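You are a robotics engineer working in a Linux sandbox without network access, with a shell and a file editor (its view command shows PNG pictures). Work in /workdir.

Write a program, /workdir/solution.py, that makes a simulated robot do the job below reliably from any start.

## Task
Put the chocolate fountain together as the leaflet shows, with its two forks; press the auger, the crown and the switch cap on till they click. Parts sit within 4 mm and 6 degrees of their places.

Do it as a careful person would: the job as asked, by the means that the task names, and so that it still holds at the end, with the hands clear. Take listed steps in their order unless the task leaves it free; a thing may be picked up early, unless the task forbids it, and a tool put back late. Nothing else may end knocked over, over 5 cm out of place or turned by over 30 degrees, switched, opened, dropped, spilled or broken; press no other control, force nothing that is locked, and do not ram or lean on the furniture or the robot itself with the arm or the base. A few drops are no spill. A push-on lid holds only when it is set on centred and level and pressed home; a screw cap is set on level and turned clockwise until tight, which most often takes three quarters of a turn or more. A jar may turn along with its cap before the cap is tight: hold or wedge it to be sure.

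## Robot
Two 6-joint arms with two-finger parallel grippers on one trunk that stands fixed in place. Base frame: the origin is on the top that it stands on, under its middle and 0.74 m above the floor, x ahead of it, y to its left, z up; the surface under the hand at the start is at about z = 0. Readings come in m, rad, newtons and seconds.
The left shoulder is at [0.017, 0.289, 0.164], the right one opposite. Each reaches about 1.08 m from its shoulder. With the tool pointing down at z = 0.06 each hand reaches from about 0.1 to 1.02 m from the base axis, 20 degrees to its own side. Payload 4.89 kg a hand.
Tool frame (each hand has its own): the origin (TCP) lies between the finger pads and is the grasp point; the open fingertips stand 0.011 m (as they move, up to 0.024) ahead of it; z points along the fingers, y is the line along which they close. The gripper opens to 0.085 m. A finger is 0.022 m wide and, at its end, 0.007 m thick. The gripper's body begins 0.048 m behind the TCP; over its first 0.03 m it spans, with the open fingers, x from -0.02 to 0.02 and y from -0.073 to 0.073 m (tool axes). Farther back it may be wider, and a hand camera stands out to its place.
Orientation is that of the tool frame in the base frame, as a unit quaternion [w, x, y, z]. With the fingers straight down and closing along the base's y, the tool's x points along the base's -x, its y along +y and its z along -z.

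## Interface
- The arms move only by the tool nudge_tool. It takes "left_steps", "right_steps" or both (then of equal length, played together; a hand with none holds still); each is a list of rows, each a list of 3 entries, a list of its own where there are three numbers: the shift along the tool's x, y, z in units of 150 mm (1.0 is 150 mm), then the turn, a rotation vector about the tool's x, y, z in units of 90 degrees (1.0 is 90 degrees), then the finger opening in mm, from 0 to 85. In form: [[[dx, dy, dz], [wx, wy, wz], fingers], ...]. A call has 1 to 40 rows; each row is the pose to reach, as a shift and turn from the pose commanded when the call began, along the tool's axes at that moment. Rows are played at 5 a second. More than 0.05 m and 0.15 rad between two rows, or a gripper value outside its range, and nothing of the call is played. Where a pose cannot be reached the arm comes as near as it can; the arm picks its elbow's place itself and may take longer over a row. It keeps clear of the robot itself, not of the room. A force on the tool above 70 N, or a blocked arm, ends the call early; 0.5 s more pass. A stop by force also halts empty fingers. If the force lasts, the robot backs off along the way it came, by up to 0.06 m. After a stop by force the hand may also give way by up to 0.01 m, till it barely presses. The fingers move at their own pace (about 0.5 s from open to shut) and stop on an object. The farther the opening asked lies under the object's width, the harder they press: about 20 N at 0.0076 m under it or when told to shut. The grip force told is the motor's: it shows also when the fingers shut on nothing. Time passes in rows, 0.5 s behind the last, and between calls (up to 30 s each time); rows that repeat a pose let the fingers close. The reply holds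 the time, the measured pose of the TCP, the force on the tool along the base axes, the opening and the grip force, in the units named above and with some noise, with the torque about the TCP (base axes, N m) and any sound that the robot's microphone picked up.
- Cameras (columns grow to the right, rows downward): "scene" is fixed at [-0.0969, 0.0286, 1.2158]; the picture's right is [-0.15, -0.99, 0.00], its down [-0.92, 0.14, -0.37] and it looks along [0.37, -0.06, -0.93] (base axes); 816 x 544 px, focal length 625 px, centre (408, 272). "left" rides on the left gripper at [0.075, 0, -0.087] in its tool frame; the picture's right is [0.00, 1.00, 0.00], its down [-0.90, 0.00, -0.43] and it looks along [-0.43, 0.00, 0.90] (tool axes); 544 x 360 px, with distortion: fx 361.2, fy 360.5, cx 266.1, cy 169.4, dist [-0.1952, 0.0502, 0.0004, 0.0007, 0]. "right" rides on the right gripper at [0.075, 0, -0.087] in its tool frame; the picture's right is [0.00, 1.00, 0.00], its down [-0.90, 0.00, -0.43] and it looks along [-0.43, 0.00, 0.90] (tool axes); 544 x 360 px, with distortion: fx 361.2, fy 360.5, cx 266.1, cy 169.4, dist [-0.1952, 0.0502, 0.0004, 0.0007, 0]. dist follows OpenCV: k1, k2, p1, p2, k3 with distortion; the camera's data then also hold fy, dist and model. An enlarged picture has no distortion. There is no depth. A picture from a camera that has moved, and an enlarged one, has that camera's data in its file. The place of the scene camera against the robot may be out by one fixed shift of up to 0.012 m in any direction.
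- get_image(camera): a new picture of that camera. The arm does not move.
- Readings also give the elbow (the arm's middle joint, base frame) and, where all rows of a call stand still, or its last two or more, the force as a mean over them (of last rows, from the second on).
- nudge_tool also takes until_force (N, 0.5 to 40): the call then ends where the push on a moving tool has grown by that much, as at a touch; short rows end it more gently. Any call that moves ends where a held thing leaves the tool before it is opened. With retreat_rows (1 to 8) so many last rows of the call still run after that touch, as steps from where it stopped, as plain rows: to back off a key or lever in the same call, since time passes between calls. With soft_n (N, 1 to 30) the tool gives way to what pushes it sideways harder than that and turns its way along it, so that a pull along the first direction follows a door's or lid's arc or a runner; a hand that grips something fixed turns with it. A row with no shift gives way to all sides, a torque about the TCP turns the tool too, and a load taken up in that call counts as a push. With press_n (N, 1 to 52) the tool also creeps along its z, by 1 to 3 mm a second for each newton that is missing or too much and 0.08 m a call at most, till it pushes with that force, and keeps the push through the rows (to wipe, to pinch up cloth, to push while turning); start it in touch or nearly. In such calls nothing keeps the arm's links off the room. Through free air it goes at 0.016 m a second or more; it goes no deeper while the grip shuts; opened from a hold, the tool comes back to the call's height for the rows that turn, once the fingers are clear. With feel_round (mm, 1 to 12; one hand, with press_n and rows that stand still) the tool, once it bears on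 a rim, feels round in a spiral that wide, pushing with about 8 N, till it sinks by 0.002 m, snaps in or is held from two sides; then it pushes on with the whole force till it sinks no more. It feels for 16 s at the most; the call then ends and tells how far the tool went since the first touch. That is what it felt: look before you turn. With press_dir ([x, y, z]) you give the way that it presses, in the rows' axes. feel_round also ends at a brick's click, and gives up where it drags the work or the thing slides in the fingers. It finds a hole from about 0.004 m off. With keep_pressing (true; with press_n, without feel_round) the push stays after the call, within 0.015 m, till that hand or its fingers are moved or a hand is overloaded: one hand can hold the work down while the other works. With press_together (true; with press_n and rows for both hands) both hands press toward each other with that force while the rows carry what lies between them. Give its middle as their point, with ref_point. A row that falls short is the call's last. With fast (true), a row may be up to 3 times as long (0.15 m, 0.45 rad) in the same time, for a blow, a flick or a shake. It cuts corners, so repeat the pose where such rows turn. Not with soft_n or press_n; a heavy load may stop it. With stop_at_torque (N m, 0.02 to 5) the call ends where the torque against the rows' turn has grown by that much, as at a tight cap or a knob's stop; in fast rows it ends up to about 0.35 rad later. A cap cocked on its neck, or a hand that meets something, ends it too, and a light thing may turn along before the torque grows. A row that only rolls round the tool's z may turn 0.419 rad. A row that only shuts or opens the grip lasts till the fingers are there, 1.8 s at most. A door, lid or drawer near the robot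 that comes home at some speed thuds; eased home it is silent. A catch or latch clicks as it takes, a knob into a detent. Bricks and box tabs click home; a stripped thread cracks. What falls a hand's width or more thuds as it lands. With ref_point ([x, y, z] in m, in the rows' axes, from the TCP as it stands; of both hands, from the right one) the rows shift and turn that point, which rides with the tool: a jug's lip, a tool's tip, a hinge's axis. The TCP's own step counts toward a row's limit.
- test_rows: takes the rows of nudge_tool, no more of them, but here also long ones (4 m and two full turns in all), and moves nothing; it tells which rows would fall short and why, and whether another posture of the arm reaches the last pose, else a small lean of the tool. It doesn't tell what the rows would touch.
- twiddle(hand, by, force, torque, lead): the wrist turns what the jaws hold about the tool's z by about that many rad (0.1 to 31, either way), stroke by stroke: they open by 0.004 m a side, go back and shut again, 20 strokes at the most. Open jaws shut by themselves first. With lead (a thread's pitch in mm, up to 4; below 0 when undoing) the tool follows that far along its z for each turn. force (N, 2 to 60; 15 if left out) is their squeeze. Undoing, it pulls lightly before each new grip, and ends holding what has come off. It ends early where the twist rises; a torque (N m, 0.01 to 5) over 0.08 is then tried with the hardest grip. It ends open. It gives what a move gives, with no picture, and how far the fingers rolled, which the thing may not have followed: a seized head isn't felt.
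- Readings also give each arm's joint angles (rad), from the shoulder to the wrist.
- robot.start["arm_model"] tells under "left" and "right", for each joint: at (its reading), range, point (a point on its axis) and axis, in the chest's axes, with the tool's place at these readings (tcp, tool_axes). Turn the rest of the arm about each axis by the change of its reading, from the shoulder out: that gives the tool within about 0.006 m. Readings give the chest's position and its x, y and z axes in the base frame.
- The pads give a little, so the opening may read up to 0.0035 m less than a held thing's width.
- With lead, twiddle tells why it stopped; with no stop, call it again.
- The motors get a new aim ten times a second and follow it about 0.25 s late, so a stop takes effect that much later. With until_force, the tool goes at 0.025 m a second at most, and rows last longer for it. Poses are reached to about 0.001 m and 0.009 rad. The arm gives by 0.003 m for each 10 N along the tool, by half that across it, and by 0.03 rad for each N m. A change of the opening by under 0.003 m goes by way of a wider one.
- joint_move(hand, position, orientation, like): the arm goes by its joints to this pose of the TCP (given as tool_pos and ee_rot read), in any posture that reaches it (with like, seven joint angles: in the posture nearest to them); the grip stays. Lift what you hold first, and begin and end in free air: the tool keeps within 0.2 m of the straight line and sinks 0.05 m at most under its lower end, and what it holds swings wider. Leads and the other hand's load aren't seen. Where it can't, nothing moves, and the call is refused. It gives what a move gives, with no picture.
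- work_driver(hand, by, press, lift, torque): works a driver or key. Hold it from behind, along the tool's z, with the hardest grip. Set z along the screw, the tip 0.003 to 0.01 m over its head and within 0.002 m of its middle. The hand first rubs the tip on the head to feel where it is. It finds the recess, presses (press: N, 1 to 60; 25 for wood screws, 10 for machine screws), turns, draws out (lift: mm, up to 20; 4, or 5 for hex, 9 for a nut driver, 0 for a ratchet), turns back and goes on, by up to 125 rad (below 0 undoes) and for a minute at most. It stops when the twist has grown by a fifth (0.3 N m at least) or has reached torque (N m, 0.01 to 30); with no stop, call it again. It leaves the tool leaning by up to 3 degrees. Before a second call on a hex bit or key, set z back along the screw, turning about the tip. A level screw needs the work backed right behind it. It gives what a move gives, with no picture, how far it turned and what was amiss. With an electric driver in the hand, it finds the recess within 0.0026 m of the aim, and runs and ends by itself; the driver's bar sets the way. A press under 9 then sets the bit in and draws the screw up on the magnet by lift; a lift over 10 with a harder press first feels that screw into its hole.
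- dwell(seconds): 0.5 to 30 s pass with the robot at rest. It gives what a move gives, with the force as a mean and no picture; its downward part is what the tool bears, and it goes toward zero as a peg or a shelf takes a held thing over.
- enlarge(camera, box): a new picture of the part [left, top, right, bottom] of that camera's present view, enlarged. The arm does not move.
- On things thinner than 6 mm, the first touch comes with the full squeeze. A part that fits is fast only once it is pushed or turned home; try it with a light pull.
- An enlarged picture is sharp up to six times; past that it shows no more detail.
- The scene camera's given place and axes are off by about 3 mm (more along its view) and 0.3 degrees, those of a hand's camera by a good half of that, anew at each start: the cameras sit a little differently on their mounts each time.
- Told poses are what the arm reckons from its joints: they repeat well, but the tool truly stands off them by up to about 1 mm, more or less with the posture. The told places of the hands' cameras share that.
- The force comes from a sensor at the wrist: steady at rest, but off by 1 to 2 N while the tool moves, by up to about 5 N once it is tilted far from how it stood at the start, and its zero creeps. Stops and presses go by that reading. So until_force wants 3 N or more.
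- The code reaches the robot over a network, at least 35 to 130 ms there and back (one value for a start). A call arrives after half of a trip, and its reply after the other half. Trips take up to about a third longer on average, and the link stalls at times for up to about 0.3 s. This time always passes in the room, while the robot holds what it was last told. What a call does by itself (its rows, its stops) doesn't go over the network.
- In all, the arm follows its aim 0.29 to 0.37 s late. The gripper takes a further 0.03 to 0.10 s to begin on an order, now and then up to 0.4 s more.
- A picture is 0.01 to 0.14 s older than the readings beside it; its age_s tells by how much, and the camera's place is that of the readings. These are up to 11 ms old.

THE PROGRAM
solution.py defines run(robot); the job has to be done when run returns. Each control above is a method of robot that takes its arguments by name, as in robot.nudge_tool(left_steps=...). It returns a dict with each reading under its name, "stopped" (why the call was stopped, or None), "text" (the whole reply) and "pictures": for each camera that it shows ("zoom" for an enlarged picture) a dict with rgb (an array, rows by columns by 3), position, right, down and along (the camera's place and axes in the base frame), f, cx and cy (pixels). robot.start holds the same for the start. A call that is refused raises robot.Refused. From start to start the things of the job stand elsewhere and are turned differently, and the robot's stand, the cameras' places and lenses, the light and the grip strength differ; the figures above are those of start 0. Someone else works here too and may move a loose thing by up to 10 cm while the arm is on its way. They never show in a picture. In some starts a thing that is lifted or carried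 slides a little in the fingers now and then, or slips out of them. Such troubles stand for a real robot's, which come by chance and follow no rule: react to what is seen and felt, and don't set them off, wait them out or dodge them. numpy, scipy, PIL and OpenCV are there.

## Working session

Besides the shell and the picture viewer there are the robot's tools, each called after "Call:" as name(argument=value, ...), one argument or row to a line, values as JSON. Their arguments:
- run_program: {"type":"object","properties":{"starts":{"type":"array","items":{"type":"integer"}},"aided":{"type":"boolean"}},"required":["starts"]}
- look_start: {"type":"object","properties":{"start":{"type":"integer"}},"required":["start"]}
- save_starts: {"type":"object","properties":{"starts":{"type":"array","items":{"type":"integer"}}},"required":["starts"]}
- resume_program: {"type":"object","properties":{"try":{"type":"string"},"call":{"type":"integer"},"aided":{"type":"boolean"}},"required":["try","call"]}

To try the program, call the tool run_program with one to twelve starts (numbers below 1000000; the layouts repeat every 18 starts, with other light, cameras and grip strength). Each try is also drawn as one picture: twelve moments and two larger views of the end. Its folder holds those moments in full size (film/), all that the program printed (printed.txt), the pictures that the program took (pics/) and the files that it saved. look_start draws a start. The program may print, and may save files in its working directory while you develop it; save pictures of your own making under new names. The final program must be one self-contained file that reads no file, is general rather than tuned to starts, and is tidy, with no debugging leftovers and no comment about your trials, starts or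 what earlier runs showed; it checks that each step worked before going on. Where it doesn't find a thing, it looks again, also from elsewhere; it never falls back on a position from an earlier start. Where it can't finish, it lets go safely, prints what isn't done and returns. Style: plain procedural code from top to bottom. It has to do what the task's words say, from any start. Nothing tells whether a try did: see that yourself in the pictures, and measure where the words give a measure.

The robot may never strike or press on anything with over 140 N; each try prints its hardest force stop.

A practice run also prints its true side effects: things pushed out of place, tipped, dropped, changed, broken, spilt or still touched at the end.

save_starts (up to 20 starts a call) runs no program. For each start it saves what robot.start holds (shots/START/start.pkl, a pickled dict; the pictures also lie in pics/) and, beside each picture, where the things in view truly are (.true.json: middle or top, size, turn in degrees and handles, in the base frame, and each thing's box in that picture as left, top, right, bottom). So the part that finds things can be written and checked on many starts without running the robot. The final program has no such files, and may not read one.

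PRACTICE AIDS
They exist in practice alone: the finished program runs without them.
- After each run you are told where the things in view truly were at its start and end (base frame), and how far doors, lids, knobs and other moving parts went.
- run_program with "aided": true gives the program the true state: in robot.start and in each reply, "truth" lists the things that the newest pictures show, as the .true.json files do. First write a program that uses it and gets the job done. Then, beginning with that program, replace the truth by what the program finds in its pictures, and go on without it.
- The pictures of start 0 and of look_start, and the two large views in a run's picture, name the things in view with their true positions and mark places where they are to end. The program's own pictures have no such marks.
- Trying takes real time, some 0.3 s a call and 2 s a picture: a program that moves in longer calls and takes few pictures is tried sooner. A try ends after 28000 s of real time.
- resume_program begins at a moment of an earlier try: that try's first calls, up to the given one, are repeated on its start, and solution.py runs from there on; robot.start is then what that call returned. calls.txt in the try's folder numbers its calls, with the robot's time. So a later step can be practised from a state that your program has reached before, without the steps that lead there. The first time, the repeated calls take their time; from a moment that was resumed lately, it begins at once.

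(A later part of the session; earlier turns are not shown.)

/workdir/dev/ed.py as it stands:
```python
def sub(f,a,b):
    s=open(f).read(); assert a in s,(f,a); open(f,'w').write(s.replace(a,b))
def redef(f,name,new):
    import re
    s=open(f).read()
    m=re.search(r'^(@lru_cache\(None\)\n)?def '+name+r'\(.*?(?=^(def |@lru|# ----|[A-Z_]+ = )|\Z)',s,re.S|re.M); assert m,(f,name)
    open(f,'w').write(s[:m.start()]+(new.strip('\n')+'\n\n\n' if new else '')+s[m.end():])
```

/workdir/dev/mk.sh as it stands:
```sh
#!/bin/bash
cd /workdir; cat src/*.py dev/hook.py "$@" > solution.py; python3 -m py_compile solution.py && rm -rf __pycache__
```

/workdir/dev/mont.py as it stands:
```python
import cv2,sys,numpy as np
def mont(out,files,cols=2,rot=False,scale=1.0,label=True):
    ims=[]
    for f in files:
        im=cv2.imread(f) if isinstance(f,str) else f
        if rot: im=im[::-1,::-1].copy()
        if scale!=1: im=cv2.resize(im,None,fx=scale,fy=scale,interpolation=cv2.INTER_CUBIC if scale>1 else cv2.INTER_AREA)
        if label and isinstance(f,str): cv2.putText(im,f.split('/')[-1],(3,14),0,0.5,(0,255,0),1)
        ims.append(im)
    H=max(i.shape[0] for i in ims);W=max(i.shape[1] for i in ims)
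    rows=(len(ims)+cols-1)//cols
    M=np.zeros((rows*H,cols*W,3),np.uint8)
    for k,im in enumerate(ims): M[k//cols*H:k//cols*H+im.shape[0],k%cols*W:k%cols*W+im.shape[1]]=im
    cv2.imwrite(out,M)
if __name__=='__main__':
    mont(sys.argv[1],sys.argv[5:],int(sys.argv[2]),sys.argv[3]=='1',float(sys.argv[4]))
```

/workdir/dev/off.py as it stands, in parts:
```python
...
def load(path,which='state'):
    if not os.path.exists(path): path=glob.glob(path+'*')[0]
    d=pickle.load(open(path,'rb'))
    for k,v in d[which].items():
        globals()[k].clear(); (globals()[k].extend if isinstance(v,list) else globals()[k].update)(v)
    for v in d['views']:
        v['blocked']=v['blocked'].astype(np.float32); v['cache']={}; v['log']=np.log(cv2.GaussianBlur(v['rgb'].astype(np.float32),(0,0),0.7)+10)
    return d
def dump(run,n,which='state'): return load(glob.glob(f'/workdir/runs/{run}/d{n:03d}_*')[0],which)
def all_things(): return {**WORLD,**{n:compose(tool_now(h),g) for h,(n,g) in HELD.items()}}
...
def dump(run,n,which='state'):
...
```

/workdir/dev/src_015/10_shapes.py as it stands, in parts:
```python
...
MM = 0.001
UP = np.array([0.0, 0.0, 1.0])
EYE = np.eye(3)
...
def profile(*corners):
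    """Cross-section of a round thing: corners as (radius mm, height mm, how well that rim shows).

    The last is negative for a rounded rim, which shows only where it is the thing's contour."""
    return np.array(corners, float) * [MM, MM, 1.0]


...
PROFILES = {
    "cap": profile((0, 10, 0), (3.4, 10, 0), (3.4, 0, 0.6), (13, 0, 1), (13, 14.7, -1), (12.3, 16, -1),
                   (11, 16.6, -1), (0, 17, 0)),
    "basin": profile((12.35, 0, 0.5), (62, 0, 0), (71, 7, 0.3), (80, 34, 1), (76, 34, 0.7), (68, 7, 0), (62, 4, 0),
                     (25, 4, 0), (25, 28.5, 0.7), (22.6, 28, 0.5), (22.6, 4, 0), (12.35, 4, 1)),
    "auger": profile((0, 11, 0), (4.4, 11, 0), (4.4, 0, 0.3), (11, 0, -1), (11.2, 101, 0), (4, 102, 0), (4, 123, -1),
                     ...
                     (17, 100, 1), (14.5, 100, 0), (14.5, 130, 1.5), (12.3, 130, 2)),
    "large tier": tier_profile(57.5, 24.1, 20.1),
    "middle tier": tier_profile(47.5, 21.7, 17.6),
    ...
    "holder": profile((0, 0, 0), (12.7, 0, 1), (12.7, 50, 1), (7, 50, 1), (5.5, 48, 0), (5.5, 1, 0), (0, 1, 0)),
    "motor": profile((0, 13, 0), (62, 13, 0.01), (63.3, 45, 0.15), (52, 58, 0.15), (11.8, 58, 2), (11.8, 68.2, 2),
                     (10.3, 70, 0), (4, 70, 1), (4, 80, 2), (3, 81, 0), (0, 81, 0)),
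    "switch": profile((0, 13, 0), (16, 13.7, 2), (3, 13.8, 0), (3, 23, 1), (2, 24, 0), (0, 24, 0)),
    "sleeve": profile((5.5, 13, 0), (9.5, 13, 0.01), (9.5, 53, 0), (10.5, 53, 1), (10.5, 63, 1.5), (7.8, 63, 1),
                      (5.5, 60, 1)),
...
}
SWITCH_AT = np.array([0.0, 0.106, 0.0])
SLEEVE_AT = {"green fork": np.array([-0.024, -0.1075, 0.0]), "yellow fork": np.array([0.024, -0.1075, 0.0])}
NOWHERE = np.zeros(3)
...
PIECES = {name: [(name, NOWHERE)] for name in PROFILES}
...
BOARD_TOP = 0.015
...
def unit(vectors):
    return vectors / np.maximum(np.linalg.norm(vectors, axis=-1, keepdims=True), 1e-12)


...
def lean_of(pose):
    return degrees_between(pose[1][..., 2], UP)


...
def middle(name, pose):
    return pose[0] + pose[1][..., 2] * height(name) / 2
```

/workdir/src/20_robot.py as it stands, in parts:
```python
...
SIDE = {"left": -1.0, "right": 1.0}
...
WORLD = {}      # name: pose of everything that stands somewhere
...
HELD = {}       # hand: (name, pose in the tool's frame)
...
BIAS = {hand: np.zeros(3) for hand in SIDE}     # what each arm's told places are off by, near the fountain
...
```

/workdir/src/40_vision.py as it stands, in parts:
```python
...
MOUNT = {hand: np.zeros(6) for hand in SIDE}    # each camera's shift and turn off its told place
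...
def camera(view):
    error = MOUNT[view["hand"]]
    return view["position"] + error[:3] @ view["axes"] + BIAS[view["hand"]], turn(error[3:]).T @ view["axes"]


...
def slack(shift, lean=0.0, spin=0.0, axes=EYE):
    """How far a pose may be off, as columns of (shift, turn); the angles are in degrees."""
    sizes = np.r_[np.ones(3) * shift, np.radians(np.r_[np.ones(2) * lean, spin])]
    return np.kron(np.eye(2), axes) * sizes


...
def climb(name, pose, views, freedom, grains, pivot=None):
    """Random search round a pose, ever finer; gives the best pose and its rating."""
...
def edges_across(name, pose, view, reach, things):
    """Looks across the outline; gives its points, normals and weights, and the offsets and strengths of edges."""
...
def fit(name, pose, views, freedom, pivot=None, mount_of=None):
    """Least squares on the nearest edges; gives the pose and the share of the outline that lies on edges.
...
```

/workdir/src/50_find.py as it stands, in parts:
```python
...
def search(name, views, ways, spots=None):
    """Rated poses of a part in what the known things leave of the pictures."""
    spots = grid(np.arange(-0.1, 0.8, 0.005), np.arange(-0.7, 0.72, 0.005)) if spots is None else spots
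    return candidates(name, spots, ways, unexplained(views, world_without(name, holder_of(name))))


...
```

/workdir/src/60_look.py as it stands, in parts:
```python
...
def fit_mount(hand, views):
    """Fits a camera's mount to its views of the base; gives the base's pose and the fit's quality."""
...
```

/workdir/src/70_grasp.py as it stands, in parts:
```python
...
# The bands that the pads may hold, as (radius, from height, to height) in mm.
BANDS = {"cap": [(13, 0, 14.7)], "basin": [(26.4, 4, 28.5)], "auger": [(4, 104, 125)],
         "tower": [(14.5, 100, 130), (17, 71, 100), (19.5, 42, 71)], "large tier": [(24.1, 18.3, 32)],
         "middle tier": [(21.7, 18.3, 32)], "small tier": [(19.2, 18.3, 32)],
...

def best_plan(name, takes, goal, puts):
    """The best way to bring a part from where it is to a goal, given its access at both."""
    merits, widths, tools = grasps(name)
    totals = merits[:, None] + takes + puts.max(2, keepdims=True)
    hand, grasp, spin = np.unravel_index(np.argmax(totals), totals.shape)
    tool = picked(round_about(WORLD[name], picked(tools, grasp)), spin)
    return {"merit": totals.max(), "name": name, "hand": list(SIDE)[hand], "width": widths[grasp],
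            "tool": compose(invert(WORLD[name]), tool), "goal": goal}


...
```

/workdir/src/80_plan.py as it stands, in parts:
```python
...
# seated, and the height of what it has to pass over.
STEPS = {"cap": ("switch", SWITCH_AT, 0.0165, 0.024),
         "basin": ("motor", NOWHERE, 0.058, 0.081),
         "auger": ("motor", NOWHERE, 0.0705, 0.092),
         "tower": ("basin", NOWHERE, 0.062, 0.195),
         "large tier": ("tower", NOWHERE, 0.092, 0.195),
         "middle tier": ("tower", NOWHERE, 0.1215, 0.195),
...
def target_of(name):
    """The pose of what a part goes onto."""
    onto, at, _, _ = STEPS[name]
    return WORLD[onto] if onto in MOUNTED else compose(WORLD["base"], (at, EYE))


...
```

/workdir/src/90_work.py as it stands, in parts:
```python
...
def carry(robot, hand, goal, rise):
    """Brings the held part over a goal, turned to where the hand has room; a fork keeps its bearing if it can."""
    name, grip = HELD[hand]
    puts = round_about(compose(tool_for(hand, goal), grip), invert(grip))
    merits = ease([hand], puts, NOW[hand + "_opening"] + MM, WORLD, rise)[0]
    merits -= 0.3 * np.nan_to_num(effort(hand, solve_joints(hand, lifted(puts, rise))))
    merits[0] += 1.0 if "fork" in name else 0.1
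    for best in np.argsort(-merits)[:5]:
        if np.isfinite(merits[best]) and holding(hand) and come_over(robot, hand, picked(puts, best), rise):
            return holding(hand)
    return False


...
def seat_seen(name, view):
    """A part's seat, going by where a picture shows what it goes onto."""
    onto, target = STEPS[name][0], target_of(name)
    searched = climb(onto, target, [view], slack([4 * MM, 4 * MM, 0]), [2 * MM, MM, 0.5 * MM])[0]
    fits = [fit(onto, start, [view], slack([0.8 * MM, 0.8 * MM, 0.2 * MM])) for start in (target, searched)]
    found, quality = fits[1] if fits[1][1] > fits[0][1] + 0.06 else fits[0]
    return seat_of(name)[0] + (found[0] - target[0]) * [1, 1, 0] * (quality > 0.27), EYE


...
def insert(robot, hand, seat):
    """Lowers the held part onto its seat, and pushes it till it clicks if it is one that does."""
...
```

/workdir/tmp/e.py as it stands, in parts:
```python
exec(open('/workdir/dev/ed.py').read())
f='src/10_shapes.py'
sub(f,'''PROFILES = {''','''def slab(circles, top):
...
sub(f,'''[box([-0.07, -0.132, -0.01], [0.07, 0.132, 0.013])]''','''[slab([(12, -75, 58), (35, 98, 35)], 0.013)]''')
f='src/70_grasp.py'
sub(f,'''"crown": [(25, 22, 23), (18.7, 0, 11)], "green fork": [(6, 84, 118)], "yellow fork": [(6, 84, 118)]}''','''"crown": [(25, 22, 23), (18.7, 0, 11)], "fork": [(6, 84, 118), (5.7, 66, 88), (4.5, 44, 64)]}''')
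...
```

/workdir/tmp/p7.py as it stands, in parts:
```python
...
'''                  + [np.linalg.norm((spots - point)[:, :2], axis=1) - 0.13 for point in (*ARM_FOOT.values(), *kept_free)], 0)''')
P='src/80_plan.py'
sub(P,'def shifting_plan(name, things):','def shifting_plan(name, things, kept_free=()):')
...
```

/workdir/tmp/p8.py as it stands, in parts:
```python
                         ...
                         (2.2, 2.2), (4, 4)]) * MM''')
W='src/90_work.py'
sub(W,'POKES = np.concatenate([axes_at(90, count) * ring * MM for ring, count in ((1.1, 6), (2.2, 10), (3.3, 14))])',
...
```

View /workdir/tmp/a.png

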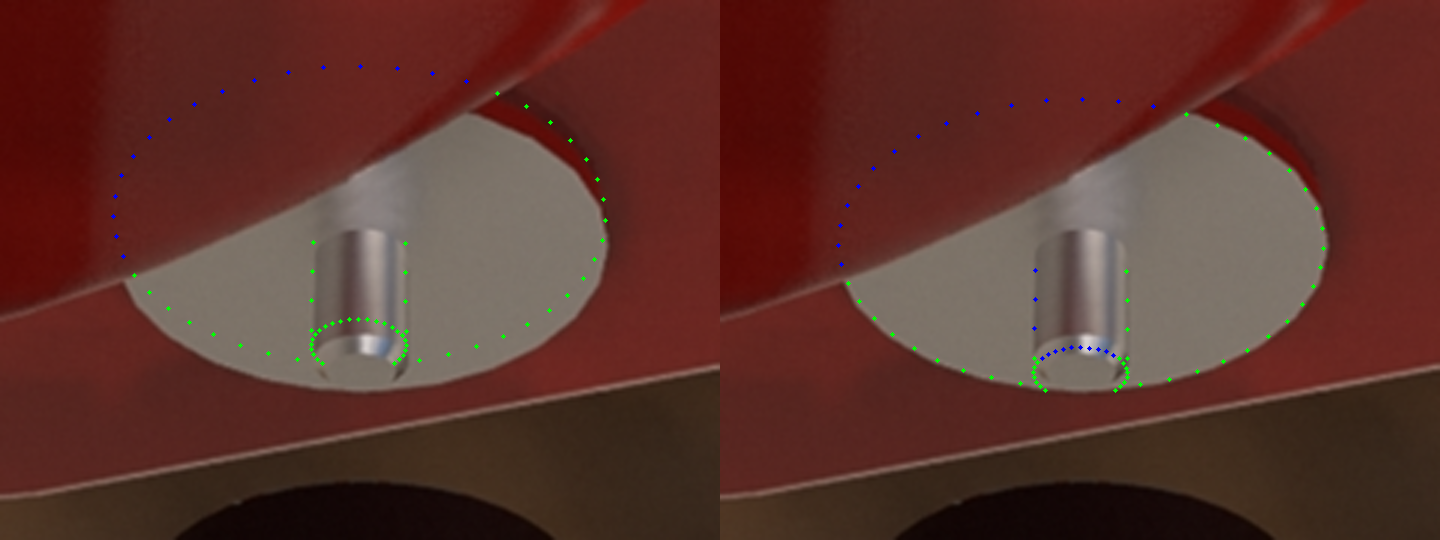

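```bash
cd /workdir && export OMP_NUM_THREADS=1 OPENBLAS_NUM_THREADS=1; cat > dev/seatstat.py <<'E'
exec(open('/workdir/dev/off.py').read())
import re
rows=[]
for f in sorted(glob.glob('/workdir/runs/01[2-6]*/log.txt')):
    run=f.split('/')[-2]; n=None
    for l in open(f):
        w=l.split()
        if len(w)>3 and w[2]=='seat_seen':
            n=int(w[3][1:]); seat=np.array([float(x) for x in re.search(r'seat \[(.*?)\]',l).group(1).split()]); lefts=[]
        elif len(w)>3 and w[2]=='bear_down' and n: lefts.append(float(w[5]))
        elif len(w)>3 and w[2]=='insert' and w[3]=='True' and n:
            off=np.array([float(x) for x in re.search(r'off \[(.*?)\]',l).group(1).split()])
            try: d=dump(run,n)
            except Exception as e: n=None; continue
            name=d['args'][0]; v=d['views'][0]
            onto,target=STEPS[name][0],target_of(name)
            searched=climb(onto,target,[v],slack([4*MM,4*MM,0]),[2*MM,MM,0.5*MM])[0]
            res=[]
            for sz in (0.2,0.5,0.9):
                fits=[fit(onto,s,[v],slack([0.8*MM,0.8*MM,sz*MM])) for s in (target,searched)]
                found,q=fits[1] if fits[1][1]>fits[0][1]+0.06 else fits[0]
                res.append(np.r_[(found[0]-target[0])/MM*(q>0.27),q])
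            true=(seat+off)[:2]-target[0][:2]/MM
            sight=unit(middle(onto,target)*[1,1,0]+(BOARD_TOP+STEPS[name][3])*UP-camera(v)[0])
            rows.append(dict(run=run,name=name,true=true,res=np.array(res),sight=sight,lefts=lefts)); n=None
pickle.dump(rows,open('/workdir/tmp/seat.pkl','wb'))
E
time python3 dev/seatstat.py; python3 - <<'E'
import pickle,numpy as np
np.set_printoptions(precision=1,suppress=True,linewidth=200)
R=pickle.load(open('/workdir/tmp/seat.pkl','rb')); print(len(R))
for name in dict.fromkeys(r['name'] for r in R):
    S=[r for r in R if r['name']==name]
    for lab,T in (('all',S),('poked',[r for r in S if sum(x>4.5 for x in r['lefts'])>1])):
        if T: print('%-12s %-5s n%3d'%(name,lab,len(T)),'prior %.2f'%np.sqrt(np.mean([np.sum(r['true']**2) for r in T])),['%.2f'%np.sqrt(np.mean([np.sum((r['res'][k,:2]-r['true'])**2) for r in T])) for k in range(3)],'left0 %.1f sd %.1f'%(np.median([r['lefts'][-1] for r in T]),np.std([r['lefts'][-1] for r in T])) if lab=='all' else '')
for r in R:
    if sum(x>4.5 for x in r['lefts'])>2: print(r['run'],r['name'],len(r['lefts']),'view %.0f'%np.degrees(np.arccos(-r['sight'][2])),r['sight'][:2],'true',r['true'],*r['res'][:,:3])
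E
```

```text
391
cap          all   n 40 prior 0.93 ['0.94', '0.76', '0.65'] left0 -0.9 sd 0.9
cap          poked n  8 prior 0.73 ['1.82', '1.43', '1.10'] 
basin        all   n 40 prior 0.94 ['0.48', '0.47', '0.46'] left0 0.2 sd 0.5
auger        all   n 40 prior 0.67 ['0.63', '0.62', '0.62'] left0 -0.2 sd 0.4
tower        all   n 39 prior 0.83 ['0.79', '0.74', '0.78'] left0 0.3 sd 0.8
tower        poked n  5 prior 1.10 ['1.25', '1.16', '1.12'] 
large tier   all   n 39 prior 1.21 ['0.63', '0.63', '0.63'] left0 0.2 sd 0.5
large tier   poked n  1 prior 3.50 ['1.38', '1.38', '1.38'] 
middle tier  all   n 39 prior 1.14 ['0.58', '0.58', '0.61'] left0 0.9 sd 0.5
middle tier  poked n  2 prior 1.10 ['1.29', '1.20', '1.33'] 
small tier   all   n 39 prior 0.87 ['0.40', '0.40', '0.41'] left0 0.8 sd 0.4
crown        all   n 39 prior 0.82 ['0.58', '0.57', '0.57'] left0 -0.6 sd 0.9
crown        poked n  2 prior 1.30 ['1.21', '1.20', '1.19'] 
green fork   all   n 38 prior 1.41 ['0.65', '0.65', '0.65'] left0 0.6 sd 0.4
yellow fork  all   n 38 prior 1.45 ['0.74', '0.74', '0.75'] left0 1.0 sd 0.4
012_start21 tower 9 view 20 [ 0.3 -0.2] true [ 1.9 -0. ] [ 0.7 -1.2  0.2] [ 0.6 -1.2  0.9] [ 0.5 -1.1  1.7]
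012_start25 cap 7 view 29 [0.3 0.4] true [0.1 0.6] [0.6 1.3 0.1] [0.5 1.2 0.4] [0.4 1.  0.8]
013_start24 tower 9 view 63 [ 0.7 -0.6] true [ 0.4 -0.6] [0. 0. 0.] [0. 0. 0.] [0. 0. 0.]
013_start46 tower 6 view 48 [0.7 0. ] true [-0.3 -0.4] [ 0.2 -0.5  0. ] [ 0.2 -0.5  0.1] [ 0.1 -0.5  0.2]
013_start46 large tier 11 view 2 [-0.  0.] true [ 2.8 -2. ] [ 1.9 -1.   0. ] [ 1.9 -1.   0.1] [ 1.9 -1.   0.3]
013_start51 cap 18 view 56 [0.3 0.8] true [-0.9  0.5] [0.8 2.2 0.3] [0.6 1.4 1. ] [0.4 0.7 1.5]
014_start59 middle tier 7 view 20 [ 0.2 -0.2] true [ 1.1 -0.9] [ 1.6 -1.5 -0. ] [ 1.  -0.8  0.2] [ 1.6 -1.5  0. ]
014_start67 crown 5 view 27 [0.4 0.2] true [0.9 1.4] [ 0.2 -0.2 -0. ] [ 0.2 -0.2 -0.1] [ 0.2 -0.1 -0.2]
014_start77 cap 6 view 30 [0.3 0.4] true [-0.2  0.7] [0.6 1.4 0. ] [0.6 1.3 0.3] [0.5 1.2 0.6]
015_start62 middle tier 10 view 19 [ 0.2 -0.2] true [ 0.2 -0.5] [ 1.9 -0.9 -0. ] [ 1.9 -0.9 -0.1] [ 1.9 -0.9 -0.2]
016_start80 tower 11 view 21 [0.2 0.3] true [-0.5 -0.7] [0.3 0.9 0.2] [0.2 0.8 0.8] [0.2 0.7 1.5]
016_start82 tower 7 view 50 [-0.4 -0.7] true [-0.7 -0.6] [-1.2 -1.5  0.1] [-1.  -1.1  0.6] [-0.7 -0.6  1.3]
016_start87 cap 25 view 56 [0.3 0.8] true [-0.5 -0.2] [0.7 2.5 0.3] [0.4 1.5 1.2] [0.2 0.8 1.7]
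016_start89 cap 8 view 28 [ 0.4 -0.3] true [-0.7  0.2] [ 0.6 -0.8  0.1] [ 0.5 -0.7  0.3] [ 0.3 -0.6  0.7]
real	0m59.515s
user	0m57.576s
sys	0m1.174s
```

```bash
cd /workdir && python3 - <<'E'
import pickle,numpy as np,glob,re
np.set_printoptions(precision=2,suppress=True,linewidth=200)
R=pickle.load(open('/workdir/tmp/seat.pkl','rb'))
for name in dict.fromkeys(r['name'] for r in R):
    S=[r for r in R if r['name']==name and r['res'][0,3]>0.27]
    h=np.array([r['sight'][:2]/-r['sight'][2] for r in S]); o=np.array([r['res'][0,:2] for r in S])
    t=np.linalg.norm(h,axis=1); al=(h*o).sum(1)/t
    print('%-12s n%d tan %.2f along mean %.2f sd %.2f  slope %.2f'%(name,len(S),t.mean(),al.mean(),al.std(),(al*t).sum()/(t*t).sum()),'z(0.9) %.2f sd %.2f'%(np.mean([r['res'][2,2] for r in S]),np.std([r['res'][2,2] for r in S])),'mean xy',o.mean(0))
B={'left':[],'right':[]}
for f in sorted(glob.glob('/workdir/runs/01[2-6]*/log.txt')):
    for l in open(f):
        m=re.search(r'calibrate #\d+ (\w+) mount \[(.*?)\] bias \[(.*?)\]',l)
        if m: B[m[1]].append([float(x) for x in (m[2]+' '+m[3]).split()])
for h in B: print(h,np.mean(B[h],0),np.std(B[h],0))
E
```

```text
cap          n40 tan 0.60 along mean 1.09 sd 0.61  slope 1.82 z(0.9) 0.72 sd 0.39 mean xy [0.61 0.46]
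basin        n40 tan 0.31 along mean -0.21 sd 0.62  slope -0.73 z(0.9) 0.00 sd 0.23 mean xy [-0.13 -0.19]
auger        n40 tan 0.32 along mean 0.37 sd 0.31  slope 1.16 z(0.9) 0.08 sd 0.11 mean xy [0.31 0.14]
tower        n37 tan 0.40 along mean 0.35 sd 0.50  slope 0.90 z(0.9) 1.54 sd 0.57 mean xy [ 0.11 -0.18]
large tier   n39 tan 0.03 along mean -0.29 sd 0.56  slope -9.08 z(0.9) 0.44 sd 0.28 mean xy [ 0.2  -0.08]
middle tier  n39 tan 0.13 along mean 0.10 sd 0.86  slope 1.64 z(0.9) 0.68 sd 0.35 mean xy [ 0.04 -0.14]
small tier   n39 tan 0.10 along mean 0.21 sd 0.71  slope 1.98 z(0.9) 0.95 sd 0.17 mean xy [0.18 0.05]
crown        n38 tan 0.52 along mean 0.03 sd 0.53  slope 0.02 z(0.9) 0.04 sd 0.26 mean xy [ 0.03 -0.02]
green fork   n38 tan 0.33 along mean 0.89 sd 0.69  slope 2.70 z(0.9) 0.09 sd 0.14 mean xy [ 0.49 -0.73]
yellow fork  n37 tan 0.33 along mean 0.70 sd 0.63  slope 2.14 z(0.9) 0.08 sd 0.15 mean xy [ 0.61 -0.44]
left [-0.38  0.4   0.89  0.19  1.99  0.45  0.    0.   -0.42] [1.13 1.1  1.99 1.47 2.02 1.21 0.   0.   0.24]
right [ 0.68  0.6   0.53  0.22 -0.83  0.03  0.08 -0.14 -1.06] [1.22 1.32 2.05 3.55 2.4  1.17 0.6  0.54 0.4 ]
```

```bash
cd /workdir && export OMP_NUM_THREADS=1 OPENBLAS_NUM_THREADS=1; sed -n 40,60p dev/off.py; cat > dev/pieces.py <<'E'
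exec(open('/workdir/dev/off.py').read())
import re,collections
def rim_fit(r,z,centre,views,reach=1.5*MM):
    """free centre (xyz) and radius of one rim from many views"""
    PROFILES['tmp']=np.array([[0,z-0.0005,0],[r,z-0.0005,0],[r,z,2],[0,z,0]]); PIECES['tmp']=[('tmp',NOWHERE)]
    p=np.r_[centre,r]
    for rc in (reach,0.8*MM,0.5*MM):
        A=[];b=[];W=[]
        PROFILES['tmp'][1:3,0]=p[3]
        for v in views:
            e=edges_across('tmp',(p[:3],EYE),v,rc,{n:WORLD[n] for n in ['base']} if 0 else {})
            if not e: continue
            pts,nr,w,where,st,px=e
            k=np.argmax(st*np.exp(-0.5*(where/rc)**2),1); i=np.arange(len(k)); ok=(st[i,k]>0.3)&(abs(where[i,k])<rc)
            rad=unit((pts-p[:3])*[1,1,0])
            A.append(np.c_[nr,(nr*rad).sum(1)][ok]); b.append(where[i,k][ok]); W.append(st[i,k][ok])
        A,b,W=map(np.concatenate,(A,b,W)); w=W.copy()
        for _ in range(5):
            x=np.linalg.lstsq(A*w[:,None],b*w,rcond=None)[0]; w=W/(1+((b-A@x)/(0.2*MM))**2)**.5
        p=p+x
    return p[:3]-centre,p[3]
out=collections.defaultdict(list)
for f in sorted(glob.glob('/workdir/runs/01[46]*/log.txt')):
    run=f.split('/')[-2]
    for n in (2,3):
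        d=dump(run,n); V=d['views']; B=WORLD['base']
        for lab,at,r,z in (('disc',SWITCH_AT,16,13.7),('hub top',NOWHERE,11.8,68.2),('hub foot',NOWHERE,11.8,58),('green',SLEEVE_AT['green fork'],10.5,63),('yellow',SLEEVE_AT['yellow fork'],10.5,63),('g bore',SLEEVE_AT['green fork'],7.8,63)):
            try: o,rr=rim_fit(r*MM,z*MM,B[0]+B[1]@at,V)
            except Exception as e: continue
            out[lab].append(np.r_[o,rr]/MM)
np.set_printoptions(precision=2)
for k,v in out.items(): print(k,len(v),np.median(v,0),np.std(v,0))
E
python3 dev/pieces.py
```

```text
    for k,v in d[which].items():
        globals()[k].clear(); (globals()[k].extend if isinstance(v,list) else globals()[k].update)(v)
    for v in d['views']:
        v['blocked']=v['blocked'].astype(np.float32); v['cache']={}; v['log']=np.log(cv2.GaussianBlur(v['rgb'].astype(np.float32),(0,0),0.7)+10)
    return d
def dump(run,n,which='state'): return load(glob.glob(f'/workdir/runs/{run}/d{n:03d}_*')[0],which)
def all_things(): return {**WORLD,**{n:compose(tool_now(h),g) for h,(n,g) in HELD.items()}}
def draw(view,things,mask=False,scale=1):
    im=(255*(view['rgb'][...,::-1]/255.)**0.7).astype(np.uint8).copy()
    if mask: im[view['blocked']<1,0]=160
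    if scale!=1: im=cv2.resize(im,None,fx=scale,fy=scale,interpolation=cv2.INTER_CUBIC)
    things=dict(things)
    for n,p in things.items():
        if n not in PIECES and n not in STRAIGHT or n=='mast': continue
        eye=camera(view)[0]; P=outline(n,p,eye)[0]; u,v,d=project(view,P); k=in_sight(view,u,v,d)
        if k.any() and 'dist' not in view: k[k]=unobstructed(P[k],eye,{a:b for a,b in things.items() if a!=n and a in PIECES})
        for a,b in zip(u[k],v[k]): cv2.circle(im,(int(((a+.5)*scale-.5)*16),int(((b+.5)*scale-.5)*16)),12,(0,255,0),-1,cv2.LINE_AA,4)
    return im
_W={}
def dump(run,n,which='state'):
    d=load(glob.glob(f'/workdir/runs/{run}/d{n:03d}_*')[0],which)
disc 36 [ 0.04 -0.3   1.87 16.16] [0.23 0.1  0.38 0.1 ]
hub top 36 [-0.03  0.09 -0.77 11.78] [0.09 0.08 0.21 0.05]
hub foot 36 [ 0.06  0.09 -0.33 11.8 ] [0.08 0.09 0.23 0.09]
green 36 [ 0.06  0.05  0.13 10.46] [0.17 0.1  0.16 0.08]
yellow 36 [-0.1   0.01  0.16 10.56] [0.21 0.08 0.14 0.07]
g bore 36 [0.17 0.   0.7  7.5 ] [0.19 0.12 0.22 0.11]
```

```bash
cd /workdir && export OMP_NUM_THREADS=1 OPENBLAS_NUM_THREADS=1; python3 - <<'E'
import sys; sys.path.insert(0,'dev')
from ed import *
f='src/10_shapes.py'
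sub(f,'''    "switch": profile((0, 13, 0), (16, 13.7, 2), (3, 13.8, 0), (3, 23, 1), (2, 24, 0), (0, 24, 0)),
''','''    "switch": profile((0, 13, 0), (16.1, 13, 0.3), (16.1, 15.8, 2), (3, 15.8, 0), (3, 24.8, 1), (2, 25.8, 0),
                      (0, 25.8, 0)),
''')
sub('src/80_plan.py','SWITCH_AT, 0.0165, 0.024)','SWITCH_AT, 0.0165, 0.026)')
s=open('dev/pieces.py').read()
s=s.replace("d=dump(run,n); V=d['views']; B=WORLD['base']","""d=dump(run,n); V=d['views']; h=V[0]['hand']; MOUNT[h]=np.zeros(6); BIAS[h]=np.zeros(3); B,q=fit_mount(h,V); out['mount '+h].append(np.r_[MOUNT[h]/MM,(BOARD_TOP-B[0][2])/MM,q])""")
s=s.replace("SWITCH_AT,16,13.7)","SWITCH_AT,16.1,15.8)").replace("('g bore'","('shaft',NOWHERE,3.5,80.5),('g bore'")
open('dev/pieces.py','w').write(s)
E
python3 dev/pieces.py; python3 dev/show.py 3 1 016_start87:2:0,1,2 016_start90:3:0,1,2
```

```text
mount left 18 [-0.24  0.23  0.3  -0.02  1.22  1.27 -0.31  0.63] [1.15 1.3  1.42 1.02 1.33 1.61 0.13 0.05]
disc 36 [-0.01 -0.17 -0.01 16.17] [0.08 0.06 0.18 0.1 ]
hub top 36 [-0.02  0.19 -0.63 11.79] [0.07 0.09 0.18 0.05]
hub foot 36 [ 0.04  0.18 -0.18 11.8 ] [0.06 0.08 0.23 0.09]
green 36 [ 0.04  0.04  0.31 10.45] [0.09 0.09 0.15 0.08]
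yellow 36 [-0.09  0.02  0.35 10.58] [0.08 0.08 0.16 0.08]
shaft 36 [ 0.01  0.17 -1.25  4.12] [0.1  0.11 0.22 0.16]
g bore 36 [ 0.19 -0.    0.83  7.52] [0.09 0.09 0.18 0.1 ]
mount right 18 [ 0.87  0.49  0.25 -0.69 -0.64  0.14 -0.94  0.62] [1.14 0.96 2.04 1.77 2.06 1.3  0.39 0.04]
```

```bash
cd /workdir && export OMP_NUM_THREADS=1 OPENBLAS_NUM_THREADS=1; python3 - <<'E'
import sys; sys.path.insert(0,'dev')
from ed import *
f='src/10_shapes.py'
sub(f,'''(52, 58, 0.15), (11.8, 58, 2), (11.8, 68.2, 2),
                     (10.3, 70, 0), (4, 70, 1), (4, 80, 2), (3, 81, 0), (0, 81, 0)),''','''(52, 58, 0.15), (11.8, 57.8, 2), (11.8, 67.6, 2),
                     (10.3, 69.5, 0), (4, 69.5, 1), (4, 79.4, 2), (3, 81, 0), (0, 81, 0)),''')
sub(f,'''(10.5, 53, 1), (10.5, 63, 1.5), (7.8, 63, 1),''','''(10.5, 53, 1), (10.5, 63.3, 1.5), (7.6, 63.4, 1),''')
sub(f,'0.0, 0.106, 0.0','0.0, 0.1057, 0.0')
sub(f,'SLEEVE_AT = {"green fork": np.array([-0.024, -0.1075, 0.0]), "yellow fork": np.array([0.024, -0.1075, 0.0])}','SLEEVE_AT = {"green fork": np.array([-0.024, -0.1077, 0.0]), "yellow fork": np.array([0.024, -0.1077, 0.0])}')
s=open('dev/pieces.py').read()
s=s.replace("11.8,68.2)","11.8,67.6)").replace("11.8,58)","11.8,57.8)").replace("10.5,63)","10.5,63.3)").replace("7.8,63)","7.6,63.4)").replace("3.5,80.5","4,79.4")
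s=s.replace("out=collections","CAL={}\nout=collections").replace("out['mount '+h]","CAL[run,h]=MOUNT[h].copy(),B; out['mount '+h]")
s+='''
def recal(run):
    B=CAL[run,'left'][1]; B0=B[0]*[1,1,0]+BOARD_TOP*UP
    for h in SIDE: MOUNT[h]=CAL[run,h][0]; BIAS[h]=B0-CAL[run,h][1][0]
pickle.dump(CAL,open('/workdir/tmp/cal.pkl','wb'))
out=collections.defaultdict(list)
RIMS={'basin':[(80,34),(76,34),(25,28.5),(12.35,4)],'tower':[(14.5,130),(12.3,130),(17,100),(22,42)],'large tier':[(57.5,.3),(20.1,32),(24.1,32)],'middle tier':[(47.5,.3),(17.6,32)],'small tier':[(37.5,.3),(15.1,32)],'crown':[(25,23),(6,11)]}
for f in sorted(glob.glob('/workdir/runs/01[46]*/d*_examine_*')):
    run=f.split('/')[-2]; d=load(f); name=d['args'][0]; recal(run)
    if name not in RIMS or name not in WORLD or lean_of(WORLD[name])>0.1 or len(d['views'])!=2: continue
    for r,z in RIMS[name]:
        try: o,rr=rim_fit(r*MM,z*MM,WORLD[name][0],d['views'])
        except Exception: continue
        out[name,r,z].append(np.r_[o,rr]/MM)
for k,v in out.items(): print(k,len(v),np.median(v,0),np.median(abs(v-np.median(v,0)),0)*1.5)
'''
open('dev/pieces.py','w').write(s)
E
python3 dev/pieces.py
```

```text
mount left 18 [-0.13  0.15  0.31 -0.53  0.89  0.39 -0.39  0.7 ] [1.16 1.3  1.41 1.01 1.29 1.42 0.14 0.06]
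disc 36 [-0.   -0.02 -0.08 16.18] [0.08 0.06 0.17 0.1 ]
hub top 36 [-0.02  0.03 -0.14 11.79] [0.08 0.07 0.16 0.05]
hub foot 36 [ 0.04  0.03 -0.11 11.81] [0.06 0.07 0.24 0.09]
green 36 [ 0.03  0.05 -0.04 10.46] [0.09 0.08 0.15 0.07]
yellow 36 [-0.1   0.03  0.04 10.58] [0.09 0.07 0.15 0.08]
shaft 36 [ 0.01  0.01 -0.26  4.12] [0.08 0.06 0.11 0.1 ]
g bore 36 [0.19 0.02 0.39 7.53] [0.1  0.06 0.18 0.11]
mount right 18 [ 0.6   0.36  0.13 -1.03  0.47  0.43 -1.05  0.7 ] [1.05 0.87 2.04 1.54 1.48 1.04 0.39 0.04]
('basin', 80, 34) 20 [-0.17  0.23 -0.46 80.93] [0.13 0.17 0.25 0.08]
('basin', 76, 34) 20 [-0.27  0.31 -0.53 76.58] [0.12 0.21 0.33 0.07]
('basin', 25, 28.5) 20 [-0.19  0.29  0.76 25.22] [0.2  0.53 0.28 0.13]
('basin', 12.35, 4) 20 [-0.34  0.26 -0.6  12.34] [0.17 0.21 0.28 0.11]
('small tier', 37.5, 0.3) 14 [-0.02 -0.07 -0.18 37.94] [0.17 0.2  0.28 0.03]
('small tier', 15.1, 32) 14 [-0.01 -0.03 -0.32 15.25] [0.17 0.18 0.22 0.03]
('crown', 25, 23) 16 [-0.    0.04 -0.22 25.01] [0.04 0.06 0.23 0.03]
('crown', 6, 11) 16 [ 0.06  0.03 -0.76  6.01] [0.07 0.04 0.26 0.06]
('tower', 14.5, 130) 15 [-0.05  0.1  -0.27 14.27] [0.11 0.13 0.18 0.1 ]
('tower', 12.3, 130) 15 [-0.02  0.16 -0.3  12.48] [0.12 0.11 0.27 0.09]
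('tower', 17, 100) 15 [-0.06  0.1  -0.14 17.49] [0.06 0.07 0.28 0.05]
('tower', 22, 42) 15 [-0.    0.02  0.12 22.49] [0.08 0.06 0.18 0.06]
('middle tier', 47.5, 0.3) 18 [-0.05 -0.01 -0.34 47.88] [0.15 0.1  0.48 0.08]
('middle tier', 17.6, 32) 18 [-0.08 -0.01 -0.34 17.69] [0.13 0.13 0.46 0.09]
('large tier', 57.5, 0.3) 12 [-0.1  -0.04 -0.48 57.89] [0.19 0.19 0.38 0.08]
('large tier', 20.1, 32) 12 [-0.09  0.03 -0.41 20.17] [0.16 0.21 0.27 0.07]
('large tier', 24.1, 32) 12 [-0.12 -0.02 -0.77 24.25] [0.17 0.16 0.29 0.05]
```

```bash
cd /workdir && export OMP_NUM_THREADS=1 OPENBLAS_NUM_THREADS=1; cat > dev/prof.py <<'E'
exec(open('/workdir/dev/off.py').read())
import collections
CAL=pickle.load(open('/workdir/tmp/cal.pkl','rb'))
def recal(run):
    B=CAL[run,'left'][1]; B0=B[0]*[1,1,0]+BOARD_TOP*UP
    for h in SIDE: MOUNT[h]=CAL[run,h][0]; BIAS[h]=B0-CAL[run,h][1][0]
piece=sys.argv[1].replace('_',' '); cases=[]
for f in sorted(glob.glob('/workdir/runs/01[46]*/d*_examine_*'+sys.argv[1]+'*')+glob.glob('/workdir/runs/016*/d*_check_grip_*')):
    run=f.split('/')[-2]; d=load(f)
    name=d['args'][0] if 'examine' in f else HELD[d['args'][0]][0]
    if PIECES[name][0][0]!=piece or name not in all_things(): continue
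    recal(run); pose,q=fit(name,all_things()[name],d['views'],slack(MM,1))
    if q>0.3: cases.append((run,name,pose,d['views'],d['state']))
    if len(cases)>44: break
def score():
    s=[]
    for run,name,pose,V,st in cases:
        for k in ('WORLD','HELD','NOW'): globals()[k].clear(); globals()[k].update(st[k])
        recal(run); s.append(fit(name,pose,V,slack(MM,1))[1])
    return np.mean(s)
P=PROFILES[piece]; best=score(); print(piece,len(cases),'start %.3f'%best)
groups=[]
for c in (0,1):
    for v in np.unique(P[:,c].round(5)):
        if v>0: groups.append((c,np.flatnonzero(abs(P[:,c]-v)<1e-5)))
for step in (0.5,0.25):
  for c,idx in groups:
    for sgn in (1,-1):
        moved=0
        while moved<3:
            P[idx,c]+=sgn*step*MM; s=score()
            if s>best+0.002: best=s; moved+=1
            else: P[idx,c]-=sgn*step*MM; break
        if moved: break
print('end %.3f'%best,[tuple((p[:2]/MM).round(2).tolist()) for p in P])
E
(for p in tower auger cap crown; do timeout 550 python3 dev/prof.py $p; done > tmp/p1.txt 2>&1 &) ; for p in basin small_tier fork; do timeout 250 python3 dev/prof.py $p; done; sleep 20; cat tmp/p1.txt
```

```text
basin 44 start 0.637
end 0.761 [(12.35, 0.0), (62.0, 0.0), (71.0, 7.0), (80.5, 34.25), (76.25, 34.25), (68.0, 7.0), (62.0, 4.0), (26.25, 4.0), (26.25, 27.75), (22.85, 27.25), (22.85, 4.0), (12.35, 4.0)]
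small tier 42 start 0.707
end 0.749 [(34.5, 0.0), (37.5, 0.3), (35.07, 6.8), (30.18, 12.6), (24.69, 16.3), (18.95, 18.3), (18.95, 32.0), (15.1, 32.0), (15.1, 13.5), (21.2, 13.5), (29.18, 10.0)]
fork 45 start 0.748
end 0.760 [(0.0, 0.0), (1.5, 0.0), (1.5, 41.0), (4.7, 42.0), (4.4, 60.0), (6.0, 80.0), (6.0, 116.0), (5.5, 118.0), (4.3, 119.2), (0.0, 119.4)]
tower 45 start 0.586
end 0.730 [(12.3, 0.0), (22.25, 0.0), (22.25, 42.0), (19.75, 42.0), (19.75, 72.0), (17.25, 72.0), (17.25, 100.0), (14.0, 100.0), (14.0, 129.75), (12.3, 129.75)]
auger 45 start 0.666
end 0.755 [(0.0, 11.0), (4.4, 11.0), (4.4, 0.0), (11.0, 0.0), (11.45, 101.0), (4.0, 102.0), (4.0, 122.5), (2.85, 124.6), (0.0, 124.6)]
cap 45 start 0.804
end 0.823 [(0.0, 10.0), (3.4, 10.0), (3.4, 0.0), (12.75, 0.0), (12.75, 14.7), (11.8, 16.0), (10.5, 16.35), (0.0, 17.0)]
crown 45 start 0.742
end 0.750 [(15.1, 0.0), (18.7, 0.0), (18.7, 10.75), (25.0, 23.0), (21.9, 23.0), (15.9, 10.75), (6.0, 10.75), (6.0, 8.0), (15.1, 8.0)]
```

```bash
cd /workdir && export OMP_NUM_THREADS=1 OPENBLAS_NUM_THREADS=1; python3 - <<'E'
import sys; sys.path.insert(0,'dev')
from ed import *
f='src/10_shapes.py'
s=open(f).read()
a=s.index('    "basin": profile'); b=s.index('    "large tier": tier_profile')
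s=s[:a]+'''    "basin": profile((12.35, 0, 0.5), (62, 0, 0), (71, 7, 0.3), (80.6, 34, 1), (76.3, 34, 0.7), (68, 7, 0), (62, 4, 0),
                     (26.2, 4, 0), (26.2, 27.8, 0.7), (22.8, 27.5, 0.5), (22.8, 4, 0), (12.35, 4, 1)),
    "auger": profile((0, 11, 0), (4.4, 11, 0), (4.4, 0, 0.3), (11.2, 0, -1), (11.4, 101, 0), (4, 102, 0),
                     (4, 122.6, -1), (2.9, 124.6, 2), (0, 124.6, 0)),
    "tower": profile((12.3, 0, 0.5), (22.25, 0, 0.5), (22.25, 42, 1), (19.75, 42, 0), (19.75, 72, 1), (17.25, 72, 0),
                     (17.25, 100, 1), (14.75, 100, 0), (14.75, 129, 0), (14, 130, 1.5), (12.3, 130, 2)),
'''+s[b:]
open(f,'w').write(s)
sub('src/70_grasp.py','"basin": [(26.4, 4, 28.5)]','"basin": [(26.4, 4, 28)]')
sub('src/70_grasp.py','[(14.5, 100, 130), (17, 71, 100), (19.5, 42, 71)]','[(14.75, 100, 130), (17.25, 72, 100), (19.75, 42, 72)]')
E
(timeout 250 python3 dev/prof.py tower > tmp/p1.txt &) ; cat dev/t2.py | tail -30; sleep 100; cat tmp/p1.txt
```

```text
            a=np.radians(t['yaw']-90); l=np.radians(t['tilt'])
            if t['tilt']<60:
                d=(np.array(t['centre'])-WORLD['board'][0])[:2]; k=np.argmax(abs(d)-BOARD_HALF); a=np.arctan2(*(np.sign(d)*np.eye(2)[k])[::-1])
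            ax=np.array([np.sin(l)*np.cos(a),np.sin(l)*np.sin(a),np.cos(l)])
        note(n,(np.array(t['centre'])-ax*height(n)/2,frame_along(ax)))
    for h in SIDE: set_arm(h,np.array([0,-.55,1.75,1.2,1.57,0]))
    return T
def tilt_of(plan): A=plan['tool'][1]; return np.degrees(np.arctan2(np.hypot(*A[:2,2]),-A[2,2]))*np.sign(A[2,0] if abs(A[2,0])>1e-6 else 1)
def solve(n,verbose=True):
    out=''
    for k in range(4):
        t=time.time(); plan=next_plan(n)
        if not plan: return out+'%s NONE(%.0fs)'%(n,time.time()-t),False
        o=plan['name']
        out+='%s %s %.1f t%.0f%s'%(o[:3]+o[-1],plan['hand'][0],plan['merit'],tilt_of(plan),'(%.0fs)'%(time.time()-t) if time.time()-t>5 else '')
        WORLD[o]=plan['goal'] or seat_of(n)
        if not plan['goal']: MOUNTED.append(n); return out,True
        out+=' ->%s l%.0f; '%((middle(o,plan['goal'])[:2]*1000).round().astype(int).tolist(),lean_of(plan['goal']))
    return out+'LOOP',False


if __name__=='__main__':
  for s in map(int,sys.argv[1:]):
    T=true_world(s); line='start %d: '%s; t=time.time()
    for n in STEPS:
        o,ok=solve(n); line+=o+' | '
        if not ok: WORLD[n]=seat_of(n); MOUNTED.append(n)
    print(line,'%.0fs'%(time.time()-t),flush=True)


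tower 45 start 0.743
end 0.753 [(12.3, 0.0), (22.25, 0.0), (22.25, 42.0), (19.75, 42.0), (19.75, 72.0), (17.25, 72.0), (17.25, 99.75), (14.75, 99.75), (14.75, 129.0), (14.0, 129.5), (12.3, 129.5)]
```

```bash
cd /workdir && export OMP_NUM_THREADS=1 OPENBLAS_NUM_THREADS=1; python3 - <<'E'
import sys; sys.path.insert(0,'dev')
from ed import *
f='src/90_work.py'
sub(f,'fit(onto, start, [view], slack([0.8 * MM, 0.8 * MM, 0.2 * MM]))','fit(onto, start, [view], slack([0.8 * MM, 0.8 * MM, 0.6 * MM]))')
sub(f,'''    """Brings the held part over a goal, turned to where the hand has room; a fork keeps its bearing if it can."""''','''    """Brings the held part over a goal, turned to where the hand has room."""''')
sub(f,'''    merits[0] += 1.0 if "fork" in name else 0.1
''','''    merits[0] += turning_cost(name)
''')
f='src/70_grasp.py'
sub(f,'''def best_plan(name, takes, goal, puts):''','''def turning_cost(name):
    """What it costs in merit to turn a part about its axis; only a fork shows its bearing."""
    return 2.0 if "fork" in name else 0.1


def best_plan(name, takes, goal, puts):''')
sub(f,'''    totals = merits[:, None] + takes + puts.max(2, keepdims=True)
''','''    totals = merits[:, None] + takes + np.maximum(puts, puts.max(2, keepdims=True) - turning_cost(name))
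''')
E
(python3 dev/t2.py 0 1 2 3 4 5 6 7 8 > tmp/p1.txt 2>&1 &); python3 dev/t2.py 9 10 11 12 13 14 15 16 17 > tmp/p2.txt 2>&1; sleep 15; cat tmp/p1.txt tmp/p2.txt | cut -c1-330
```

```text
start 0: capp l 1.1 t0 | basn r 2.3 t30 | augr l 3.2 t0 | towr r 2.0 t0 | larr r 0.8 t40 | midr r 0.9 t30 | smar r 0.8 t30 | cron r -0.9 t0 | grek l 3.4 t0 | yelk l 3.4 t0 |  15s
start 1: capp r 1.3 t0 | basn r 2.4 t20 | augr l 3.2 t0 | towr r 2.1 t0 | larr r 1.0 t40 | midr l 0.9 t30 | smar r 0.7 t30 | cron l 1.5 t0 | grek l 3.4 t0 | yelk l 3.4 t0 |  9s
start 2: capp r 1.3 t0 | basn r 2.5 t20 | augr l 3.2 t0 | towr l 2.0 t0 | larr r 1.0 t40 | midr l 0.9 t30 | smar l 0.9 t30 | cron l 0.2 t-40 | grek l 3.4 t0 | yelk l 3.4 t0 |  10s
start 3: capp r 1.3 t0 | basn l 2.4 t30 | augr l 3.2 t0 | towr l 2.0 t0 | larr r 1.0 t40 | midr l 0.9 t30 | smar r 0.9 t30 | cron l 1.5 t0 | grek l 3.4 t0 | yelk l 3.4 t0 |  8s
start 4: capp r 1.4 t0 | basn r 2.3 t30 | augr l 3.1 t0 | towr l -0.5 t-100(8s) ->[313, 370] l95; towr l 1.0 t-40 | larr l 1.0 t40 | midr l 0.9 t30 | smar r 0.7 t30 | cron l 1.5 t0 | grek l 3.4 t0 | yelk l 3.4 t0 |  19s
start 5: capp r 1.4 t0 | basn r 2.3 t30 | augr l 3.2 t0 | towr l -1.5 t120(34s) ->[223, -180] l95; towr r 0.3 t60 | larr r -0.6 t40 | midr l 0.6 t10 | smar l 0.8 t30 | cron l 1.5 t0 | grek l 3.4 t0 | yelk l 3.4 t0 |  44s
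start 6: capp l 1.2 t0 | basn l 2.4 t40 | augr r 3.1 t0 | towr l 0.2 t-100(6s) ->[413, 220] l95; towr l 1.0 t-30 | larr l 0.8 t40 | midr r 0.5 t40 | smar l 0.9 t30 | cron r 1.1 t0 | grek l 3.4 t0 | yelk r 3.3 t0 |  15s
start 7: capp r 1.4 t0 | basn r 2.4 t20 | augr l 3.2 t0 | towr r 1.9 t0 | larr r 0.9 t40 | midr l 0.9 t30 | smar l 0.9 t30 | cron r 0.9 t0 | grek l 3.4 t0 | yelk l 3.4 t0 |  8s
start 8: capp l 0.4 t0 | basn r 2.5 t20 | augr l 3.2 t0 | towr r 2.0 t0 | larr l 0.9 t40 | midr l 0.6 t10 | smar l 0.9 t30 | cron r 1.3 t10 | grek l 3.4 t0 | yelk r 3.3 t0 |  8s
start 9: capp r 1.2 t0 | basn r 2.4 t30 | augr l 3.2 t0 | towr r 1.9 t-10 | larr r 1.0 t40 | midr l 0.9 t30 | smar l 0.9 t30 | cron l -1.0 t70 | grek l 3.4 t0 | yelk l 3.4 t0 |  13s
start 10: capp r 1.3 t0 | basn l 2.4 t30 | augr l 3.2 t0 | towr l -0.1 t-100(7s) ->[293, 300] l95; towr l 1.3 t-40 | larr r 1.0 t40 | midr l 0.9 t30 | smar r 0.8 t30 | cron r 1.4 t0 | grek l 3.4 t0 | yelk l 3.4 t0 |  18s
start 11: capp l 1.4 t0 | basn r 2.4 t40 | augr r 3.1 t0 | towr r 2.0 t0 | larr l 0.8 t40 | midr r 0.9 t30 | smar r 0.7 t30 | cron l 1.5 t0 | grek l 3.4 t0 | yelk r 3.3 t0 |  8s
start 12: capp r -1.6 t90(15s) ->[493, 240] l90; capp r -1.2 t60 | basn l 2.4 t40 | augr r 3.1 t0 | towr r 2.0 t0 | larr l 0.9 t40 | midr r 0.9 t30 | smar r 0.9 t30 | cron l 1.5 t0 | grek l 3.4 t0 | yelk r 3.3 t0 |  24s
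start 13: augr r -0.1 t0(8s) ->[113, -160] l0; capp l 0.8 t0 | basn l 2.5 t30 | augr r 2.9 t0 | towr r 2.0 t0 | larr r 0.8 t40 | midr r 0.9 t30 | smar r 0.9 t30 | cron l 1.4 t0 | grek l 3.4 t0 | yelk r 3.3 t0 |  16s
start 14: capp r 1.4 t0 | basn r 2.4 t30 | augr l 3.2 t0 | towr r 2.0 t0 | larr r 0.8 t40 | midr r 0.9 t30 | smar l 0.9 t30 | cron l -1.0 t60 | grek l 3.4 t0 | yelk l 3.3 t0 |  9s
start 15: capp r -4.2 t130(9s) ->[473, 0] l90; capp r -1.6 t60(29s) | basn r 2.4 t30 | augr l 3.2 t0 | towr l 2.0 t0 | larr r 1.0 t40 | midr l 0.9 t30 | smar l 0.9 t30 | cron l 1.5 t0 | grek l 3.4 t0 | yelk l 3.4 t0 |  45s
start 16: capp l 1.2 t0 | basn l 2.4 t40 | augr l 3.2 t0 | towr l 2.0 t0 | larr r 0.8 t40 | midr l 0.9 t30 | smar r 0.8 t30 | cron l 1.5 t0 | grek l 3.4 t0 | yelk l 3.4 t0 |  7s
start 17: capp l 0.6 t0 | basn r 2.5 t30 | augr r 3.1 t0 | towr r 2.0 t0 | larr r 0.6 t40 | midr r 0.9 t30 | smar r 0.9 t30 | cron l 1.1 t0 | grek l 3.4 t0 | yelk r 3.3 t0 |  7s
```

```bash
cd /workdir && dev/mk.sh
```

```text
(no output)
```

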